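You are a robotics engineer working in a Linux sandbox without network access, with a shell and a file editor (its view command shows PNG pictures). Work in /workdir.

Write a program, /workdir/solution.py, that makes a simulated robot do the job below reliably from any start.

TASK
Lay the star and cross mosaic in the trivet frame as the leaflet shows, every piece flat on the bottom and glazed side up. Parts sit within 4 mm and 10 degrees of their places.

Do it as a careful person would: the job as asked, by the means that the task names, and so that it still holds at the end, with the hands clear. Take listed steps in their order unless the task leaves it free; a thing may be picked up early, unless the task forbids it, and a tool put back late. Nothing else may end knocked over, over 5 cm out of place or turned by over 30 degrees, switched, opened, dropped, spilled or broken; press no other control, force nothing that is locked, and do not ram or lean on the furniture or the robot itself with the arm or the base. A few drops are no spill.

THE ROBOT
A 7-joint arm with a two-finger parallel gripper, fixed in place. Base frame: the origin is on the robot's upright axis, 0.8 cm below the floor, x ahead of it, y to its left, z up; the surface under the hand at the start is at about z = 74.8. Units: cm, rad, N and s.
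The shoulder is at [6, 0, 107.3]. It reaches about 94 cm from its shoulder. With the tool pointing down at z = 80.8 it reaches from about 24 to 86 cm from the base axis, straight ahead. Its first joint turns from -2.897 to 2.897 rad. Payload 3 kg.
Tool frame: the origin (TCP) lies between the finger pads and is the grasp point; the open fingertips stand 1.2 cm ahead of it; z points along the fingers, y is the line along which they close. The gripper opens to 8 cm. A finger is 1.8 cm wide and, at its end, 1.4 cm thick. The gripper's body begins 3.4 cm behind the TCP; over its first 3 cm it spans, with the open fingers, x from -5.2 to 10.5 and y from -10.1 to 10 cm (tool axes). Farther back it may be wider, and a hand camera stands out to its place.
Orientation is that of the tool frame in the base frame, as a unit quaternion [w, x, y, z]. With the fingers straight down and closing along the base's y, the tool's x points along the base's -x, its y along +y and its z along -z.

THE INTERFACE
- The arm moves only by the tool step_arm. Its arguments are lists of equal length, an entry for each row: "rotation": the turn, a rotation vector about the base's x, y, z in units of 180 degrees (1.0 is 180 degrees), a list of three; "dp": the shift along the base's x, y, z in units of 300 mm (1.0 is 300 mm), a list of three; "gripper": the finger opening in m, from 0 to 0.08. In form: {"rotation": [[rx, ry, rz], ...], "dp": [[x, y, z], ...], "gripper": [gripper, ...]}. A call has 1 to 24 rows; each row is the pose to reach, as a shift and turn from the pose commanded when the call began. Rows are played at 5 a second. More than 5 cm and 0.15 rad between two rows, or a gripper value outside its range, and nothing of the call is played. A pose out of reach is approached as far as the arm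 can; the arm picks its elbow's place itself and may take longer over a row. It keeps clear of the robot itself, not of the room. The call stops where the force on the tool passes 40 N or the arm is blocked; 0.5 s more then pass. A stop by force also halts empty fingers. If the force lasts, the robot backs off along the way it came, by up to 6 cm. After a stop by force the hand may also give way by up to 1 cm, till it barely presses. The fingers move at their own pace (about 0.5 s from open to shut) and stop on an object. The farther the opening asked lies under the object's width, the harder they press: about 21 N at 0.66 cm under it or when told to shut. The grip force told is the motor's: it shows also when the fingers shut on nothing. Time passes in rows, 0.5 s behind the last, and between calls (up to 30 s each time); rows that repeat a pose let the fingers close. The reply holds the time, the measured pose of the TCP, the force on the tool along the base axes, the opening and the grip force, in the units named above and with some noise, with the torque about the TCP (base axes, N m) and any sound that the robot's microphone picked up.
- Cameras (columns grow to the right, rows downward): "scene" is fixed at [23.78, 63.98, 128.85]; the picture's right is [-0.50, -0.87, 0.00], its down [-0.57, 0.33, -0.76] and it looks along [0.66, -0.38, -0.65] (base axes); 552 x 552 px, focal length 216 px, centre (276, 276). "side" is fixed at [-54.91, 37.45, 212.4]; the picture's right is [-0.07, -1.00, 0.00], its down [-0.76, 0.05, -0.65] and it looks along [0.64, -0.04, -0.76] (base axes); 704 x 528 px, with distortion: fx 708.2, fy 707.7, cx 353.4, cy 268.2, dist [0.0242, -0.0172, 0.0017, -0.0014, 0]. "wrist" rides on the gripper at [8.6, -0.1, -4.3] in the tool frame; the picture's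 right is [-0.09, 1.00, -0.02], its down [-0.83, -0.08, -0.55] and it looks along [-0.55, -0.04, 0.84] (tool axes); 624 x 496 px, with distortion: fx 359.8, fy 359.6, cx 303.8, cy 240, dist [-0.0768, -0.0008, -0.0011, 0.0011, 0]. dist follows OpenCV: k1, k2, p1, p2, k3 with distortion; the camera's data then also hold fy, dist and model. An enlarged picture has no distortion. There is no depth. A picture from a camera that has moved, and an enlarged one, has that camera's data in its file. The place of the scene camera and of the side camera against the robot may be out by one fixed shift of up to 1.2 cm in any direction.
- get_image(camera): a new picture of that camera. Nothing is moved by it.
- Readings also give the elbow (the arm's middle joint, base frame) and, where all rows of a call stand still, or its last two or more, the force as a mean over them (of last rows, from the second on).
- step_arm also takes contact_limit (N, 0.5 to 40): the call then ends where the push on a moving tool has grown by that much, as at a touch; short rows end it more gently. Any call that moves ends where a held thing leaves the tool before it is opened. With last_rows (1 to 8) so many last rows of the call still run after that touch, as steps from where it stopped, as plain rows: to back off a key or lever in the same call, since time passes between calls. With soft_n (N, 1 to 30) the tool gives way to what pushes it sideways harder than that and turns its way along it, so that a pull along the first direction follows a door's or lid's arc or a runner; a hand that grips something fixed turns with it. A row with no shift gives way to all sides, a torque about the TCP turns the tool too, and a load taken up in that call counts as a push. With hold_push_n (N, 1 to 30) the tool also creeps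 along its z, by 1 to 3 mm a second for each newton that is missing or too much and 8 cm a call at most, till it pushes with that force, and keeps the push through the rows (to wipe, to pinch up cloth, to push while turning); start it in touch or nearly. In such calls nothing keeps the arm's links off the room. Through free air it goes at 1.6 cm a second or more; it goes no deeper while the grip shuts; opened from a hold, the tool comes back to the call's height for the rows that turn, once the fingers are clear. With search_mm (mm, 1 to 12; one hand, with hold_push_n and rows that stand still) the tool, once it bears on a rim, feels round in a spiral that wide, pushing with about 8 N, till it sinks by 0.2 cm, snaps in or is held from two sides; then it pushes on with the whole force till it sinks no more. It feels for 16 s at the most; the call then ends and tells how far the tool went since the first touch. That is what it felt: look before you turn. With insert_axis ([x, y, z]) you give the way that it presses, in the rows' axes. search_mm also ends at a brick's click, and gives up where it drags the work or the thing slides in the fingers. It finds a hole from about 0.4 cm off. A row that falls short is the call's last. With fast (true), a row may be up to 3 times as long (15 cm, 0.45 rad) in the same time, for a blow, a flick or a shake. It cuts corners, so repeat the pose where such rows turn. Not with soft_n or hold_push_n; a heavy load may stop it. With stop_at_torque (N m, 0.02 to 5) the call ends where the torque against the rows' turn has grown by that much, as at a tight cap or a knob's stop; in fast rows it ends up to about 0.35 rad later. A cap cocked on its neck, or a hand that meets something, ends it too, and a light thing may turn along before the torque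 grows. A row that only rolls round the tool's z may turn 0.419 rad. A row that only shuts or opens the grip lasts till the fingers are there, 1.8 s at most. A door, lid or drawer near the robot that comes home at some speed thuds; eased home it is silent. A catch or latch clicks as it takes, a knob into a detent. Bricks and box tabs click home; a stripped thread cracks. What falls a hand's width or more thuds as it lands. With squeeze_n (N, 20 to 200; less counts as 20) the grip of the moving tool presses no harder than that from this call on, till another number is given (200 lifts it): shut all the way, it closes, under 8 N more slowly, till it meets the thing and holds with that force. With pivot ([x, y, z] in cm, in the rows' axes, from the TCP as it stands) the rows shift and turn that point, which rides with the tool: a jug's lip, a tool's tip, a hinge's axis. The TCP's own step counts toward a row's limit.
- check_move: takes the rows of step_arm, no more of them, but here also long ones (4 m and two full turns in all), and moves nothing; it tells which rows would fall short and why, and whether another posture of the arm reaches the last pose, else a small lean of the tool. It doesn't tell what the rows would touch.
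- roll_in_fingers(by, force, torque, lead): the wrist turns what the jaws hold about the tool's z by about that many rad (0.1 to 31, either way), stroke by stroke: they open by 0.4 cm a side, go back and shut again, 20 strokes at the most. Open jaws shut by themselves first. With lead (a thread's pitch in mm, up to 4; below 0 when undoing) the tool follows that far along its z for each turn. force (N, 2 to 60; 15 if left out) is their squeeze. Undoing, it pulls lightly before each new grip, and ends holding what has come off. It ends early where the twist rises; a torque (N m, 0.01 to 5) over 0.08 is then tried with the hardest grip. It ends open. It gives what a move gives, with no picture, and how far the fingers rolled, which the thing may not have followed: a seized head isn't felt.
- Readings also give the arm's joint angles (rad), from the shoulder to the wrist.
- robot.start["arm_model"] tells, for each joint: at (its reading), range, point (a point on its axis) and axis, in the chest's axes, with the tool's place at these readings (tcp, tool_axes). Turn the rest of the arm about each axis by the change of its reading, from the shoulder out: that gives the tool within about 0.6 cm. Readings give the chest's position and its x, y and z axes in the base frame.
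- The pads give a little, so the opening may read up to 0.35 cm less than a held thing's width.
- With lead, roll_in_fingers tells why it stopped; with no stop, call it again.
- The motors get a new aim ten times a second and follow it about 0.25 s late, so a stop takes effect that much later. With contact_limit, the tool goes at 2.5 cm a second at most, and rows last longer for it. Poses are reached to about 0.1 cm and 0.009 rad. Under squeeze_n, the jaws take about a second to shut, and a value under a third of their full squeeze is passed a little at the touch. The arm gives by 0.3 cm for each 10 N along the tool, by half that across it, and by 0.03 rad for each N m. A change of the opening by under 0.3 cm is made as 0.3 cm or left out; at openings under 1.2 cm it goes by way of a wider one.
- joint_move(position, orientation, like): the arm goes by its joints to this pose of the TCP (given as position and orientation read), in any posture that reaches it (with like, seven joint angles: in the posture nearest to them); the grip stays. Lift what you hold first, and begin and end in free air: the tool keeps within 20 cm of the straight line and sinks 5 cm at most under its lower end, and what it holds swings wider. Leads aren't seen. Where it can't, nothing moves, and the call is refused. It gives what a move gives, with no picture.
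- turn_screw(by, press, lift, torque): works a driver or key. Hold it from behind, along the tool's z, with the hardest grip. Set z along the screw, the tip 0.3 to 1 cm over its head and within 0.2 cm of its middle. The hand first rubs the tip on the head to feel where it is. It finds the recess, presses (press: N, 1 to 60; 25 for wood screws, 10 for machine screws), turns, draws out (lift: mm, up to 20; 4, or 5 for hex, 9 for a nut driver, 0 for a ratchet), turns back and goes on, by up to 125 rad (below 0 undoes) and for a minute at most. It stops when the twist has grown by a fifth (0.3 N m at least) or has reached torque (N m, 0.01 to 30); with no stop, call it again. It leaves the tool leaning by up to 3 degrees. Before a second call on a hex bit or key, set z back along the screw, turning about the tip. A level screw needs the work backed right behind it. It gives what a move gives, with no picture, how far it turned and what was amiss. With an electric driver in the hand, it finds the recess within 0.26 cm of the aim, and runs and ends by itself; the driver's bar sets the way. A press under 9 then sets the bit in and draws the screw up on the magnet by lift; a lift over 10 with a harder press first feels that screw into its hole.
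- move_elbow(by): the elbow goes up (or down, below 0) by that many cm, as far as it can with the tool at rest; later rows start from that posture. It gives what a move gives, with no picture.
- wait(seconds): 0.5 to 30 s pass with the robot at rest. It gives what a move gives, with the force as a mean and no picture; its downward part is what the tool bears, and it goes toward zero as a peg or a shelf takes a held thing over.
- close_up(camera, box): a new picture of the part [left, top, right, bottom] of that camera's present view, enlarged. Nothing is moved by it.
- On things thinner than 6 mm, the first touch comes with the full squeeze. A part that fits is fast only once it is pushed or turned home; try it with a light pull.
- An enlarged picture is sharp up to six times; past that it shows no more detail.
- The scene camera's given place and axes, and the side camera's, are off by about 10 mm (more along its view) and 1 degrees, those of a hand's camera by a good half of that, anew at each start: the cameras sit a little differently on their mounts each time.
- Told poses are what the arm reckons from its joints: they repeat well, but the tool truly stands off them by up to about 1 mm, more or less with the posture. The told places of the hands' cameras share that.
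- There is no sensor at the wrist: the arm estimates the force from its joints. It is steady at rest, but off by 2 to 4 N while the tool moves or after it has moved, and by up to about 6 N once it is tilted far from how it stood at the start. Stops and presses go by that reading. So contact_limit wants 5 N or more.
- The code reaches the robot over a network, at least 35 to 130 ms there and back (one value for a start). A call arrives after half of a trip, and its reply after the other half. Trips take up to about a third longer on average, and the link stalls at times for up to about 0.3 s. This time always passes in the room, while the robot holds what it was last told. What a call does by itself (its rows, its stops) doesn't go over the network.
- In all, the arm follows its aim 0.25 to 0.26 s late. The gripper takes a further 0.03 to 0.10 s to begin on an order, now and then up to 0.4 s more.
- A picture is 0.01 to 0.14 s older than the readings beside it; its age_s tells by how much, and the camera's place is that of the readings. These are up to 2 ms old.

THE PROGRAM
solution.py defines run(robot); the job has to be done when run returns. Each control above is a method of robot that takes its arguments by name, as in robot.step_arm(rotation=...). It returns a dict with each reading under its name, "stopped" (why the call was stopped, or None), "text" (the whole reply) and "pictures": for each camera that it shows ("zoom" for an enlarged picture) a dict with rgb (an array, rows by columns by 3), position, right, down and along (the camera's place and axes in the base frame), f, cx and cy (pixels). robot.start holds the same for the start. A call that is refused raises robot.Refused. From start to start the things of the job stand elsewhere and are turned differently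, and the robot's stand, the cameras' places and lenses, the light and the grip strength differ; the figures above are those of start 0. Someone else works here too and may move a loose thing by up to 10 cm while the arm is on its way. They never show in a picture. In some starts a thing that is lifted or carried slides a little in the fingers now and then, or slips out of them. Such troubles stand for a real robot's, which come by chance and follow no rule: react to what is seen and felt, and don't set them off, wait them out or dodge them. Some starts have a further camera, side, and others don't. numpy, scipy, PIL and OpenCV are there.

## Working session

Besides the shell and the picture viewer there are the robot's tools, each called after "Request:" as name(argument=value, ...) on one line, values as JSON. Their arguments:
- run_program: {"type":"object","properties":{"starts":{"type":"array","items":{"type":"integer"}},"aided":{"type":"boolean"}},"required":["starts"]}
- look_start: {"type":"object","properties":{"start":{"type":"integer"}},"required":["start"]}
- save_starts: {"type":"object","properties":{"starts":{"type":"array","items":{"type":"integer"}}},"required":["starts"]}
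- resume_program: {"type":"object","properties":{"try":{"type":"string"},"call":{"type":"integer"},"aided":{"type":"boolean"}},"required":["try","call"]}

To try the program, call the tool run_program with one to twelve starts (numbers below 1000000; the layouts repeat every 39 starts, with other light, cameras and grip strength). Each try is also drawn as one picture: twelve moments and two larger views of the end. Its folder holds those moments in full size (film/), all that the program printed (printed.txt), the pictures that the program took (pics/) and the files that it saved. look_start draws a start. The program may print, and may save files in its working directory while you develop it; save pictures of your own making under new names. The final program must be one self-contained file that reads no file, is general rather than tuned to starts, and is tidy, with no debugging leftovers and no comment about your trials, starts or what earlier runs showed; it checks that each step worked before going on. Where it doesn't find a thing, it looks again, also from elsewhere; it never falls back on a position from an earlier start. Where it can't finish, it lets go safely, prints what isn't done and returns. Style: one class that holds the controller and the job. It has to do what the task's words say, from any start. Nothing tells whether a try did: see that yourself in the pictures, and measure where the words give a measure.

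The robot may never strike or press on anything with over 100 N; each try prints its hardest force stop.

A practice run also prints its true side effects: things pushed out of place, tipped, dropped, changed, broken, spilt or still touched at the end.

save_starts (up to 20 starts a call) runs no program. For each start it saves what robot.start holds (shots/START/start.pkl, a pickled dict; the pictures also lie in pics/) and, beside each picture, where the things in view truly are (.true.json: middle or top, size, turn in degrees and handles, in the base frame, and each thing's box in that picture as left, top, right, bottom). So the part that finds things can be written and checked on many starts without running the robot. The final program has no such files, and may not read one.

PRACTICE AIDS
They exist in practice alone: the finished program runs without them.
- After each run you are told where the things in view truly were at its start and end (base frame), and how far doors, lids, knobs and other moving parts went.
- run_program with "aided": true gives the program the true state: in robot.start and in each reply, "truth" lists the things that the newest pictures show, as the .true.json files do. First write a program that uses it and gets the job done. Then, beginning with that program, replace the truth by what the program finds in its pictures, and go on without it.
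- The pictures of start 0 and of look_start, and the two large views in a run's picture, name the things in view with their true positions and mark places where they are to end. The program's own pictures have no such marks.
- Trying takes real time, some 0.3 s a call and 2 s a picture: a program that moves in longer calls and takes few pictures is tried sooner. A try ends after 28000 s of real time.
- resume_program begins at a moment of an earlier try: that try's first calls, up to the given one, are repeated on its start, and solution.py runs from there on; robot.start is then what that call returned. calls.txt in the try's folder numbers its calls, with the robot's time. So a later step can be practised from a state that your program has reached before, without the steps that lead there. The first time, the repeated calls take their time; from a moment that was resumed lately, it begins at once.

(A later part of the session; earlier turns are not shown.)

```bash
                self.look_for(kind, spot)
        if not found():
            raise RuntimeError(f'no {name} was found that lies glazed side up')

    # ------------------------------------------------------------------ planning
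    def cost_at(self, stance, lying):
        height = carried(tool_pose(stance), BODY_CORNERS)[:, 2].min() - self.table
        return self.risk(stance) + crowding(min(room(BODY, stance, lying), height), 0.8, 0.2)

    def picking(self, pose, grip, lying):
        """How to take a piece with a grip, less deep where the fingers have no room: cost, stance, grip."""
        lying = lying[np.linalg.norm(lying[:, :2] - pose[:2, 3], axis=1) < 16]
        fingers = finger_boxes(grip.width, grip.width + 0.6)
        tips = [corner for box in fingers for corner in itertools.product(*box.T)]
        for less in (0, 0.15, 0.25, 0.33):
            shallow = SimpleNamespace(held=grip.held @ level_pose(0, 0, -less / self.size, 0), width=grip.width)
            square = holding(pose, shallow)
            roll = np.clip(square[5], -15 * DEG, 15 * DEG)
            stance = stance_with([0, 0, FINGERTIP], carried(tool_pose(square), [0, 0, FINGERTIP]), [*square[3:5], roll])
            space = room(fingers, stance, lying)
            low = carried(tool_pose(stance), tips)[:, 2].min() < self.table + 0.08
            if space > 0.06 and not low:
                break
        cost = self.cost_at(stance, lying) + crowding(space, 0.5, 0.06) + 100 * low + 30 * less
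        return cost + 20 * abs(square[5] - roll) * grip.width, stance, shallow

    def laying(self, slots, grips):
        """For each grip, the cheapest way to lay a piece with it: (cost, slot, pose in the frame)."""
        lying = self.lying(near=self.frame[:3, 3])[::4]
        ways = [(slot, slot.place @ level_pose(0, 0, 0, 2 * np.pi * k / SYMMETRY[slot.kind]))
                for slot in slots for k in range(SYMMETRY[slot.kind])]
        options = []
        for grip in grips:
            stances = [holding(self.frame @ place, grip) for _, place in ways]
            costs = [self.cost_at(s, lying) + 0.3 * abs(s[3] - azimuth(s) - 20 * DEG) for s in stances]
            options.append((min(costs) + grip.cost, *ways[int(np.argmin(costs))]))
        return options

    def plan(self, pieces):
        """Choose a piece, a grip, a slot and a pose in it. Without a slot, it is to be put down and taken anew."""
        grips = grips_of(pieces[0].kind, self.size)
        options = self.laying(self.empty_slots(pieces[0].name), grips)
        laying = np.array([option[0] for option in options])
        if laying.min() > 100:
            raise RuntimeError(f'the hand cannot get at the place for a {pieces[0].name}')
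        plans = []
        for piece in pieces:
            lying = self.lying(without=piece)
            picking = np.array([self.picking(piece.pose, grip, lying)[0] for grip in grips])
            direct = int(np.argmin(picking + laying))
            plans.append((picking[direct] + laying[direct], piece, grips[direct], *options[direct][1:]))
            picking += [0.3 * grip.cost for grip in grips]
            plans.append((picking.min() + laying.min() + 5, piece, grips[int(picking.argmin())], None, None))
            plans.append((laying.min() + 40, piece, None, None, None))
        return min(plans, key=lambda plan: plan[0])[1:]

    def resting_place(self):
        """A free place on the table from which the held piece is easy to lay."""
        piece, lying = self.held, self.lying()
        cells = self.grid[::4, ::4][self.bare[::4, ::4]]
        awkward = (2 * np.maximum(9 - cKDTree(lying[:, :2]).query(cells)[0], 0) ** 2
                   + np.maximum(15 - cKDTree(self.standing[:, :2]).query(cells)[0], 0) ** 2
                   + 2 * np.maximum(10 - self.inland(cells), 0) ** 2
                   + np.maximum(np.abs(np.linalg.norm(cells - SHOULDER[:2], axis=1) - 60) - 12, 0) ** 2
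                   + 0.1 * np.linalg.norm(cells - self.stance[:2], axis=1))
        grips = [grip for grip in grips_of(piece.kind, self.size) if grip.cost < 12]
        laying = [option[0] for option in self.laying(self.empty_slots(piece.name), grips)]
        easiest = np.argsort(laying)[:8]

        def cost(pose):
            stance = holding(pose, piece.grip)
            later = min(self.picking(pose, grips[k], lying)[0] + laying[k] for k in easiest)
            return 2 * self.cost_at(stance, lying) + 0.3 * abs(stance[3] - self.stance[3]) + later

        return min((level_pose(*cells[awkward.argmin()], self.table, yaw * DEG, self.size)
                    @ level_pose(*np.negative(MIDDLE[piece.kind]), 0, 0) for yaw in range(0, 360, 25)), key=cost)

    def roomier_place(self, piece):
        """Where to slide a piece that cannot be gripped: into a slot close by, else toward room and reach."""
        middle = middle_of(piece.kind, piece.pose)
        for slot in self.empty_slots(piece.name):
            nominal = self.frame @ slot.place
            turn = wrapped(yaw_of(nominal) - yaw_of(piece.pose), 2 * np.pi / SYMMETRY[piece.kind])
            if np.linalg.norm((middle_of(slot.kind, nominal) - middle)[:2]) < 2 and abs(turn) < 25 * DEG:
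                return level_pose(*nominal[:3, 3], yaw_of(piece.pose) + turn, self.size)
        lying = np.vstack([self.lying(without=piece), self.standing])
        walls = cKDTree(lying[lying[:, 2] > ring_of(piece.kind, piece.pose)[:, 2].min() + 0.4, :2])
        outline = carried(piece.pose, top_of(piece.kind))[:, :2]

        def cost(shift):
            gaps = np.array([walls.query(outline + share * shift)[0].min() for share in np.linspace(0.15, 1, 8)])
            far = np.linalg.norm(middle[:2] + shift - SHOULDER[:2]) - 76
            return (100 * np.maximum(0.4 - gaps, 0).sum() + 3 * max(3 - gaps[-1], 0) + max(far, 0)
                    + 3 * max(6 - self.inland([middle[:2] + shift])[0], 0) + 0.2 * np.linalg.norm(shift))

        shift = min((turned([length, 0], way * DEG) for length in (1.5, 3, 5, 7) for way in range(0, 360, 20)), key=cost)
        return level_pose(*shift, 0, 0) @ piece.pose

    # ------------------------------------------------------------------ handling a piece
    def slide(self, thing, pose, goal):
        """Put the shut fingertips lightly on a loose or laid piece and slide it from its pose to another."""
        kind, lying = thing.kind, self.lying(without=thing, near=pose[:3, 3])
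        move = (level_pose(*middle_of(kind, goal)[:2], 0, wrapped(yaw_of(goal) - yaw_of(pose)))
                @ level_pose(*-middle_of(kind, pose)[:2], 0, 0))
        spots = [MIDDLE[kind]] + [spot for spot in MIDDLE[kind] + 0.55 * (OUTLINE[kind] - MIDDLE[kind])
                                  if depth_in(OUTLINE[kind], [spot])[0] > 0.2]
        ways = []
        for spot, yaw, lean in itertools.product(spots, range(0, 360, 20), np.array([0, 10, -20, -32, -42]) * DEG):
            point = carried(pose, [*spot, THICK])
            start = stance_of(tool_pose(stance_with([np.sign(lean) * FINGER_HALF_WIDTH, 0, FINGERTIP], point,
                                                    [azimuth(point) + yaw * DEG, lean, 0])))
            end = np.r_[carried(move, start[:3]), start[3] + yaw_of(move), start[4:]]
            beside = room(finger_boxes(0, 0), raised(start, -0.3), lying)
            ways.append((self.cost_at(start, lying) + self.cost_at(end, lying) + 5 * max(0.2 - beside, 0)
                         + 3 * np.linalg.norm(np.subtract(spot, MIDDLE[kind])) + 10 * abs(lean)
                         + 0.2 * abs(start[3] - self.stance[3]), start, end))
        cost, start, end = min(ways, key=lambda way: way[0])
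        if cost > 100:
            return False
        self.opening = 0.0
        if self.travel(raised(start, 2.5)):
            if self.feel_to(raised(start, 0.4), 0.25):
                self.feel_to(raised(start, -0.12), 0.1)
            self.glide(raised(end, self.stance[2] - end[2]), 0.2, contact_limit=9)
            self.glide(raised(self.stance, 7), 1.0)
        return True

    def take(self, piece, grip):
        """Look at a piece once more, grip it and lift it a little."""
        _, stance, _ = self.picking(piece.pose, grip, self.lying(without=piece))
        self.opening = min(grip.width + 1.4, 8.0)
        if not self.travel(raised(stance, 7)):
            return False
        view = self.snap()
        spread = 0.2 * np.array(TUMBLING) if self.astray(piece) else SLIDING
        pose, seen, agree = fit_pose([sight_of(view, piece.kind, walls=not self.astray(piece))], piece.pose, spread,
                                     (0.45, 0.3, 0.2, 0.15, 0.1))
        self.notice(view, pose[:3, 3], 14)
        self.forget(piece)
        if seen < 0.5 or agree < 0.6:
            return False
        piece.pose, name = pose, piece.name
        self.replace([old for old in self.loose
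                      if np.linalg.norm(middle_of(old.kind, old.pose) - middle_of(piece.kind, pose)) < 1], piece)
        lying = self.lying(without=piece)
        cost, stance, piece.grip = self.picking(pose, grip, lying)
        if cost > 100 or piece.name != name:
            return False
        spare = next((by for by in (1.4, 1.1, 0.8)
                      if room(finger_boxes(grip.width, grip.width + 1.5 * by), stance, lying) > 0.06), 0.55)
        self.opening = min(grip.width + spare, 8.0)
        self.forget(piece)
        if self.glide(raised(stance, 2.5), 1.5):
            self.feel_to(stance, 0.2)
        if self.stance[2] > stance[2] + 0.15 or abs(self.set_fingers(0) + 0.1 - grip.width) > 0.35:
            self.note_mishap(stance)
            self.set_fingers(max(grip.width, self.reading['finger_gap']) + spare)
            self.glide(raised(stance, 5), 1.0)
            return False
        self.held = piece
        lowest = ring_of(piece.kind, pose)[:, 2].min()
        self.glide(raised(stance, self.table + CARRY * self.size - lowest), 0.6)
        return self.still_held()

    def still_held(self):
        if self.held and self.reading['stopped']:
            self.settle()
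        if self.reading['finger_gap'] < 0.3:
            self.held = None
        return self.held is not None

    def sight_held(self, walls):
        pose = read_pose(self.reading) @ self.held.grip.held
        view = self.snap(np.vstack([ring_of(self.held.kind, pose, z) for z in (0, THICK)]))
        return sight_of(view, self.held.kind, walls=walls)

    def measure_held(self):
        """See how the piece sits in the fingers now. False if that cannot be made out."""
        grip, sight = self.held.grip, self.sight_held(walls=True)
        to_pads = np.linalg.inv(sight.view.pose) @ sight.view.tool @ level_pose(0, 0, 1, 0)

        def fitted(slide):
            start = offset_pose(slide) @ level_pose(0, 0, -1, 0) @ grip.held
            offset, _, agree = fit_edges([sight], lambda d: [to_pads @ offset_pose(d) @ start],
                                         (0.2, 0.03, 0.1, 0.01, 0.08, 0.03), (0.3, 0.2, 0.15, 0.1, 0.1))
            return agree[0], level_pose(0, 0, 1, 0) @ offset_pose(offset) @ start

        agree, held = fitted(np.zeros(6))
        if agree < 0.8:
            slides = itertools.product((0, -0.4, 0.4, -0.8, 0.8), (0, 0.3), (0, -0.15, 0.15, -0.35, 0.35))
            agree, held = max((fitted([x, 0, z, 0, pitch, 0]) for x, z, pitch in slides), key=lambda fit: fit[0])
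        if agree > 0.6:
            grip.held = held
        return agree > 0.6

    def let_go(self):
        self.set_fingers(self.reading['finger_gap'] + 0.8)
        self.held = None
        self.glide(raised(self.stance, 1.5), 0.5)
        self.glide(raised(self.stance, 7))

    def put_down(self):
        """Put the held piece on a free part of the table."""
        for _ in range(3):
            pose = self.resting_place()
            arrived = self.travel(raised(holding(pose, self.held.grip), CARRY * self.size))
            if arrived and self.still_held():
                self.measure_held()
                self.feel_to(raised(holding(pose, self.held.grip), -0.08), 0.2)
                self.let_go()
            if not self.still_held():
                return
        raise RuntimeError('no free place on the table could be reached')

    def lay(self, slot, place):
        """Carry the held piece over its slot, line it up by sight and lower it in."""
        piece, grip = self.held, self.held.grip
        for _ in range(4):
            arrived = self.travel(raised(holding(self.frame @ place, grip), (CARRY - FLOOR) * self.size))
            if not (self.still_held() and arrived and self.measure_held()):
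                return False
            view, before = self.snap(), self.frame
            if not self.locate_frame(view, [(piece.kind, view.tool @ grip.held)]):
                return False
            goal, lying = holding(self.frame @ place, grip), self.lying()
            if self.cost_at(goal, lying) > 100:
                return False
            if apart('frame', self.frame, before) > 0.8:
                continue
            fingers = finger_boxes(grip.width, grip.width + 0.8)
            drop = next((by for by in np.arange(-0.08, 1.2, 0.03) if room(fingers, raised(goal, by), lying) > 0.12), 1.2)
            if self.lower(goal, drop):
                self.let_go()
                return True
            if not self.still_held():
                return False
            self.glide(raised(self.stance, 1.5), 0.5)
        self.note_mishap(self.stance)
        return False

    def lower(self, goal, drop):
        """Come down to drop above a stance, taking out what the arm is off by. False if the piece snags or shifts."""
        lead = np.zeros(6)
        clear = THICK * self.size + 0.25
        for height in np.linspace(clear + 0.6, clear, 4):
            if not self.feel_to(raised(goal, height) + lead, 0.2):
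                return False
            lead[:3] += 0.5 * (raised(goal, height)[:3] - self.reading['position'])
        self.feel_to(raised(goal, drop) + lead, 0.1)
        if not self.still_held() or self.reading['position'][2] > goal[2] + max(drop, 0) + 0.2:
            return False
        sight = self.sight_held(walls=False)
        _, _, agree = fit_pose([sight], sight.view.tool @ self.held.grip.held, 0.05 * np.array(TUMBLING), (0.1, 0.1))
        return self.still_held() and agree > 0.5

    def glance(self, slot):
        """Check from where the hand is that a slot is filled and that the other laid pieces are still in place."""
        view = self.snap()
        filled = [other for other in self.slots if other.lies is not None or other is slot]
        if self.locate_frame(view):
            for other in filled:
                self.inspect(other, [view])
        missing = [other.kind for other in filled if other.lies is None]
        if missing:
            self.review(missing)

    # ------------------------------------------------------------------ the steps
    def off_by(self, slot):
        return self.size * apart(slot.kind, slot.lies, slot.place)

    def tidy(self):
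        """Slide home a laid piece that is a little off. False if there is none."""
        for slot in self.slots:
            if slot.lies is not None and slot.slid < 4 and self.off_by(slot) > SNUG + 0.05 * slot.slid:
                slot.slid += 1
                if self.slide(slot, self.frame @ slot.lies, self.frame @ slot.place):
                    self.glance(slot)
                return True
        return False

    def advance(self):
        """Handle one piece: first any that has gone astray, else one for the leaflet's next step."""
        name = self.empty_slots()[0].name
        self.loose = [piece for piece in self.loose if self.empty_slots(piece.name) or piece.kind == 'star']
        strays = sorted((piece for piece in self.loose if self.astray(piece) and self.empty_slots(piece.name)),
                        key=lambda piece: -middle_of(piece.kind, piece.pose)[2])
        pieces = strays[:1] or [piece for piece in self.loose if piece.name == name]
        if not pieces:
            self.search(name)
            return
        piece, grip, slot, place = self.plan(pieces)
        if grip is None:
            goal = self.roomier_place(piece)
            if not self.slide(piece, piece.pose, goal):
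                raise RuntimeError(f'the hand cannot get at a {piece.name}')
            self.forget(piece)
            self.look_for(piece.kind, middle_of(piece.kind, goal))
        elif not self.take(piece, grip):
            self.look_for(piece.kind, middle_of(piece.kind, piece.pose))
        elif slot and piece.name == name and len(strays) < 2:
            if self.lay(slot, place):
                self.glance(slot)
                return
            if self.still_held():
                self.put_down()
                spot = self.stance
                self.review()
                self.look_for(piece.kind, spot)
            else:
                self.look_for(piece.kind, self.stance)
        else:
            self.put_down()
            self.look_for(piece.kind, self.stance)

    def lay_all(self):
        for _ in range(70):
            if not any(map(self.astray, self.loose)) and self.tidy():
                continue
            if self.empty_slots():
                self.advance()
                continue
            self.review()
            if not self.empty_slots() and not self.tidy():
                return
        raise RuntimeError('too many steps went wrong')

    def withdraw(self):
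        """Set down what is held and lift the hand clear."""
        if self.still_held():
            self.feel_to(raised(self.stance, -CARRY - 0.5), 0.2)
            self.let_go()
        self.glide(raised(self.stance, max(self.table + 15 - self.stance[2], 0)))

    def run(self):
        try:
            self.prepare()
            self.lay_all()
        except (RuntimeError, self.robot.Refused) as trouble:
            print(f'The job is not finished: {trouble}.')
        self.withdraw()
        undone = [slot.name for slot in self.slots if slot.lies is None or self.off_by(slot) > ALLOWED]
        if undone:
            print(f'Not in place: {", ".join(undone)}.')
        elif self.slots:
            print(f'All pieces lie flat, at most {10 * max(map(self.off_by, self.slots)):.1f} mm off their places.')


def run(robot):
    MosaicJob(robot).run()
E
python - <<'E'
p='/workdir/dev/parts/z_debug.py'; s=open(p).read()
s=s.replace("a.shape == (5,) and a[2] > 50: return 'S(%.2f %.2f %.2f y%.1f l%.1f)'","a.shape == (6,) and a[2] > 50: return 'S(%.2f %.2f %.2f y%.1f l%.1f r%.1f)'")
a=s.index("for _n in 'plan"); b=s.index("_play = ")
s=s[:a]+'''for _n in 'plan take lay put_down search touch_floor resting_place roomier_place slide review look_for view_frame note_mishap'.split(): _wrap(_n)
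_wrap('find_frame', lambda s: (s.frame, s.size)); _wrap('read_leaflet', lambda s: (s.leaflet, [x.name for x in s.slots[8:12]]))
_wrap('fit_mount', lambda s, *a: (len(a[0]), s.correction, s.frame, '%.4f' % s.size), False)
_wrap('survey', lambda s: (len(s.loose), ''.join(sorted(p.name[:2] for p in s.loose)), [p.vivid for p in s.loose if p.kind == 'star'], len(s.standing)))
_wrap('notice_tumbled', lambda s, v, k, c: ([p for p in s.loose if p.kind == k],))
_wrap('set_fingers'); _wrap('measure_held', lambda s: (s.held.grip.held,) if s.held else ())
_wrap('locate_frame', lambda s, *a: (s.frame,), False)
_wrap('lower', lambda s, g, d: ('off mm', 10 * (np.array(s.reading['position']) - raised(g, d)[:3])))
_FITS = []
_wrap('inspect', lambda s, slot, *a: ('RES', np.linalg.inv(slot.place) @ slot.lies if slot.lies is not None else None, 'FIT', *max(_FITS[-2:], key=lambda f: f[2].mean())))
'''+s[b:]
s=s.replace("[x for x in self.reading if 'reach' in x])","str([v for x, v in self.reading.items() if 'reach' in x]))")
s=s.replace("""    if 'find_pieces' not in who and 'find_astray' not in who: _log(""","""    _FITS.append((r[0] * 10, r[1], r[2]))
    if not {'find_pieces', 'find_tumbled', 'inspect'} & set(who) and not ('fitted' in who and '<genexpr>' in who): _log(""").replace("extract_stack()[-4:]","extract_stack(limit=5)").replace("getattr(job, 'run', job.work)()","job.run()")
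open(p,'w').write(s)
E
dev/mk.sh; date
```

```text
1536 ../solution.py
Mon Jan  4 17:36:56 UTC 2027
```

Request:
run_program(starts=[1,3,7,8], aided=true)

```text
start 1: the program ran to its end; ended at 2675 s after 1741 calls; force stops 1, the hardest at 40 N; side effects: none; picture: runs/016_start1/film.png
truly, at the start (base frame, cm): trivet frame middle [71.5, 33.3, 75.7], turned -24.0 degrees; corner piece middle [49.3, 64.9, 75.5], turned 103.0 degrees; edge piece middle [56.0, 39.7, 75.5], turned 96.0 degrees; star piece middle [89.0, 11.9, 75.5], turned -71.0 degrees; corner piece middle [77.1, -0.1, 75.5], turned 11.0 degrees; edge piece middle [67.1, 55.3, 75.5], turned 162.0 degrees; star piece middle [34.9, 36.2, 75.5], turned -144.0 degrees; corner piece middle [34.3, 47.0, 75.5], turned 30.0 degrees; edge piece middle [78.2, 8.7, 75.5], turned 56.0 degrees; star piece middle [52.9, 57.2, 75.5], turned 120.0 degrees; corner piece middle [57.2, 19.9, 75.5], turned 78.0 degrees; edge piece middle [84.2, 18.5, 75.5], turned 86.0 degrees; star piece middle [49.1, 36.4, 75.5], turned -129.0 degrees; cross piece middle [51.7, 25.2, 75.5], turned -158.0 degrees; number five tile middle [23.4, 56.8, 79.7], turned -37.0 degrees; sprig tile middle [17.5, 61.2, 79.7], turned -37.0 degrees
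truly, at the end (base frame, cm): trivet frame middle [71.4, 33.3, 75.7], turned -24.0 degrees; corner piece middle [70.2, 43.5, 76.3], turned -115.0 degrees; edge piece middle [70.8, 32.1, 76.3], turned -24.0 degrees; star piece middle [89.0, 11.9, 75.5], turned -71.0 degrees; corner piece middle [66.1, 33.9, 76.3], turned -25.0 degrees; edge piece middle [68.4, 58.2, 75.5], turned 163.0 degrees; star piece middle [34.9, 36.2, 75.5], turned -144.0 degrees; corner piece middle [57.1, 46.0, 75.5], turned 153.0 degrees; edge piece middle [68.3, 38.8, 76.3], turned -114.0 degrees; star piece middle [52.9, 57.2, 75.5], turned 120.0 degrees; corner piece middle [75.5, 30.2, 76.3], turned 66.0 degrees; edge piece middle [75.5, 16.3, 75.5], turned 75.0 degrees; star piece middle [49.1, 36.4, 75.5], turned -129.0 degrees; cross piece middle [51.7, 25.2, 75.5], turned -158.0 degrees; leaflet middle [91.3, 57.1, 87.4], turned -40.0 degrees
The job is not finished: too many steps went wrong.
Not in place: corner, edge, edge, blue star, blue star, yellow star, yellow star, cross.
worst mm/dz/deg [283.5   7.8  90. ]
cpu 128 pics 331 stops 21

start 3: the program ran to its end; ended at 2357 s after 1799 calls; force stops 0; side effects: none; picture: runs/016_start3/film.png
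truly, at the start (base frame, cm): trivet frame middle [70.3, 17.3, 74.4], turned -54.0 degrees; corner piece middle [57.9, 35.2, 74.2], turned 92.0 degrees; edge piece middle [43.1, 48.0, 74.2], turned 98.0 degrees; star piece middle [62.3, 46.1, 74.2], turned 43.0 degrees; corner piece middle [83.5, 25.5, 74.2], turned -114.0 degrees; edge piece middle [67.4, 36.6, 74.2], turned 176.0 degrees; star piece middle [51.6, 11.2, 74.2], turned 105.0 degrees; corner piece middle [31.6, 35.1, 74.2], turned -18.0 degrees; edge piece middle [51.9, 41.3, 74.2], turned 29.0 degrees; star piece middle [75.7, -8.9, 74.2], turned -172.0 degrees; corner piece middle [62.1, 0.3, 74.2], turned 134.0 degrees; edge piece middle [92.4, 13.1, 74.2], turned -81.0 degrees; star piece middle [46.1, 27.8, 74.2], turned -7.0 degrees; cross piece middle [94.2, 3.7, 74.2], turned -108.0 degrees
truly, at the end (base frame, cm): trivet frame middle [70.3, 17.2, 74.4], turned -54.0 degrees; corner piece middle [72.0, 12.3, 75.0], turned 36.0 degrees; edge piece middle [70.3, 23.3, 75.0], turned -143.0 degrees; star piece middle [68.0, 0.0, 74.2], turned 70.0 degrees; corner piece middle [73.5, 26.0, 75.0], turned -146.0 degrees; edge piece middle [58.4, 30.2, 74.2], turned -60.0 degrees; star piece middle [51.6, 11.2, 74.2], turned 105.0 degrees; corner piece middle [66.2, 20.4, 75.0], turned -54.0 degrees; edge piece middle [75.2, 24.4, 75.0], turned 114.0 degrees; star piece middle [75.7, -8.9, 74.2], turned -172.0 degrees; corner piece middle [80.4, 18.1, 75.0], turned 126.0 degrees; edge piece middle [76.0, 15.2, 75.0], turned 38.0 degrees; star piece middle [46.1, 27.8, 74.2], turned -7.0 degrees; cross piece middle [94.2, 3.7, 74.2], turned -108.0 degrees
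The job is not finished: too many steps went wrong.
Not in place: corner, edge, edge, edge, yellow star, yellow star, blue star, blue star, cross.
worst mm/dz/deg [261.5   8.5  92. ]
cpu 105 pics 352 stops 20

start 7: the program ran to its end; ended at 1218 s after 840 calls; force stops 0; side effects: none; picture: runs/016_start7/film.png
truly, at the start (base frame, cm): trivet frame middle [60.2, 33.2, 74.0], turned -50.0 degrees; corner piece middle [52.1, 58.7, 73.8], turned 2.0 degrees; edge piece middle [45.2, 66.6, 73.8], turned 143.0 degrees; star piece middle [25.5, 54.0, 73.8], turned -67.0 degrees; corner piece middle [51.7, 12.5, 73.8], turned 120.0 degrees; edge piece middle [92.4, 18.2, 73.8], turned -54.0 degrees; star piece middle [59.8, 9.0, 73.8], turned -110.0 degrees; corner piece middle [65.4, 16.9, 73.8], turned 28.0 degrees; edge piece middle [36.0, 62.0, 73.8], turned 84.0 degrees; star piece middle [76.8, 11.9, 73.8], turned 68.0 degrees; corner piece middle [31.8, 40.6, 73.8], turned -51.0 degrees; edge piece middle [20.4, 49.3, 73.8], turned -82.0 degrees; star piece middle [40.5, 39.6, 73.8], turned 43.0 degrees; cross piece middle [68.9, 1.0, 73.8], turned -144.0 degrees
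truly, at the end (base frame, cm): trivet frame middle [60.2, 33.2, 74.0], turned -50.0 degrees; corner piece middle [63.4, 42.5, 74.6], turned -139.0 degrees; edge piece middle [66.2, 31.8, 74.6], turned 41.0 degrees; star piece middle [67.5, 35.3, 74.6], turned 175.0 degrees; corner piece middle [62.4, 28.4, 74.6], turned 41.0 degrees; edge piece middle [66.8, 38.8, 74.6], turned 130.0 degrees; star piece middle [63.3, 40.2, 74.6], turned 130.0 degrees; corner piece middle [69.9, 35.1, 74.6], turned 129.0 degrees; edge piece middle [59.1, 32.3, 74.6], turned -49.0 degrees; star piece middle [58.3, 35.9, 74.6], turned 85.0 degrees; corner piece middle [56.0, 36.0, 74.6], turned -50.0 degrees; edge piece middle [59.7, 39.3, 74.6], turned -139.0 degrees; star piece middle [62.6, 30.9, 74.6], turned -49.0 degrees; cross piece middle [62.9, 35.5, 74.6], turned -140.0 degrees; leaflet middle [83.1, 51.8, 85.8], turned -36.0 degrees
All pieces lie flat, at most 1.9 mm off their places.
worst mm/dz/deg [2.2 0.3 1. ]
cpu 113 pics 160 stops 3

start 8: the program ran to its end; ended at 1784 s after 1187 calls; force stops 0; side effects: none; picture: runs/016_start8/film.png
truly, at the start (base frame, cm): trivet frame middle [51.6, 24.0, 74.4], turned -34.0 degrees; corner piece middle [44.8, 11.3, 74.2], turned 35.0 degrees; edge piece middle [26.9, 36.2, 74.2], turned 70.0 degrees; star piece middle [22.8, 27.4, 74.2], turned 134.0 degrees; corner piece middle [78.6, 12.4, 74.2], turned -33.0 degrees; edge piece middle [46.7, 41.7, 74.2], turned 91.0 degrees; star piece middle [64.3, -1.3, 74.2], turned 71.0 degrees; corner piece middle [51.2, 7.6, 74.2], turned 162.0 degrees; edge piece middle [59.1, 13.1, 74.2], turned 41.0 degrees; star piece middle [71.0, 21.3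, 74.2], turned 151.0 degrees; corner piece middle [50.8, 1.5, 74.2], turned 88.0 degrees; edge piece middle [13.9, 45.0, 74.2], turned 8.0 degrees; star piece middle [61.5, 6.6, 74.2], turned 41.0 degrees; cross piece middle [76.9, -4.2, 74.2], turned -82.0 degrees; leaflet middle [73.3, 48.8, 87.9], turned -44.0 degrees
truly, at the end (base frame, cm): trivet frame middle [52.1, 23.9, 74.4], turned -35.0 degrees; corner piece middle [47.6, 25.4, 75.0], turned -38.0 degrees; edge piece middle [51.5, 22.5, 75.0], turned -35.0 degrees; star piece middle [50.2, 25.7, 75.0], turned 140.0 degrees; corner piece middle [55.2, 20.2, 75.0], turned 53.0 degrees; edge piece middle [50.9, 28.8, 75.0], turned -129.0 degrees; star piece middle [54.8, 22.3, 75.0], turned 57.0 degrees; corner piece middle [60.4, 27.8, 75.0], turned 149.0 degrees; edge piece middle [57.9, 23.9, 75.0], turned 55.0 degrees; star piece middle [58.4, 27.3, 75.0], turned -121.0 degrees; corner piece middle [52.7, 32.9, 75.0], turned -126.0 degrees; edge piece middle [56.5, 30.3, 75.0], turned 145.0 degrees; star piece middle [61.5, 6.6, 74.2], turned 41.0 degrees; cross piece middle [76.9, -4.2, 74.2], turned -82.0 degrees; leaflet middle [73.3, 48.8, 87.9], turned -44.0 degrees
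The job is not finished: too many steps went wrong.
Not in place: corner, corner, corner, edge, edge, blue star, yellow star, cross.
worst mm/dz/deg [383.9   8.2  43. ]
cpu 196 pics 229 stops 3
```

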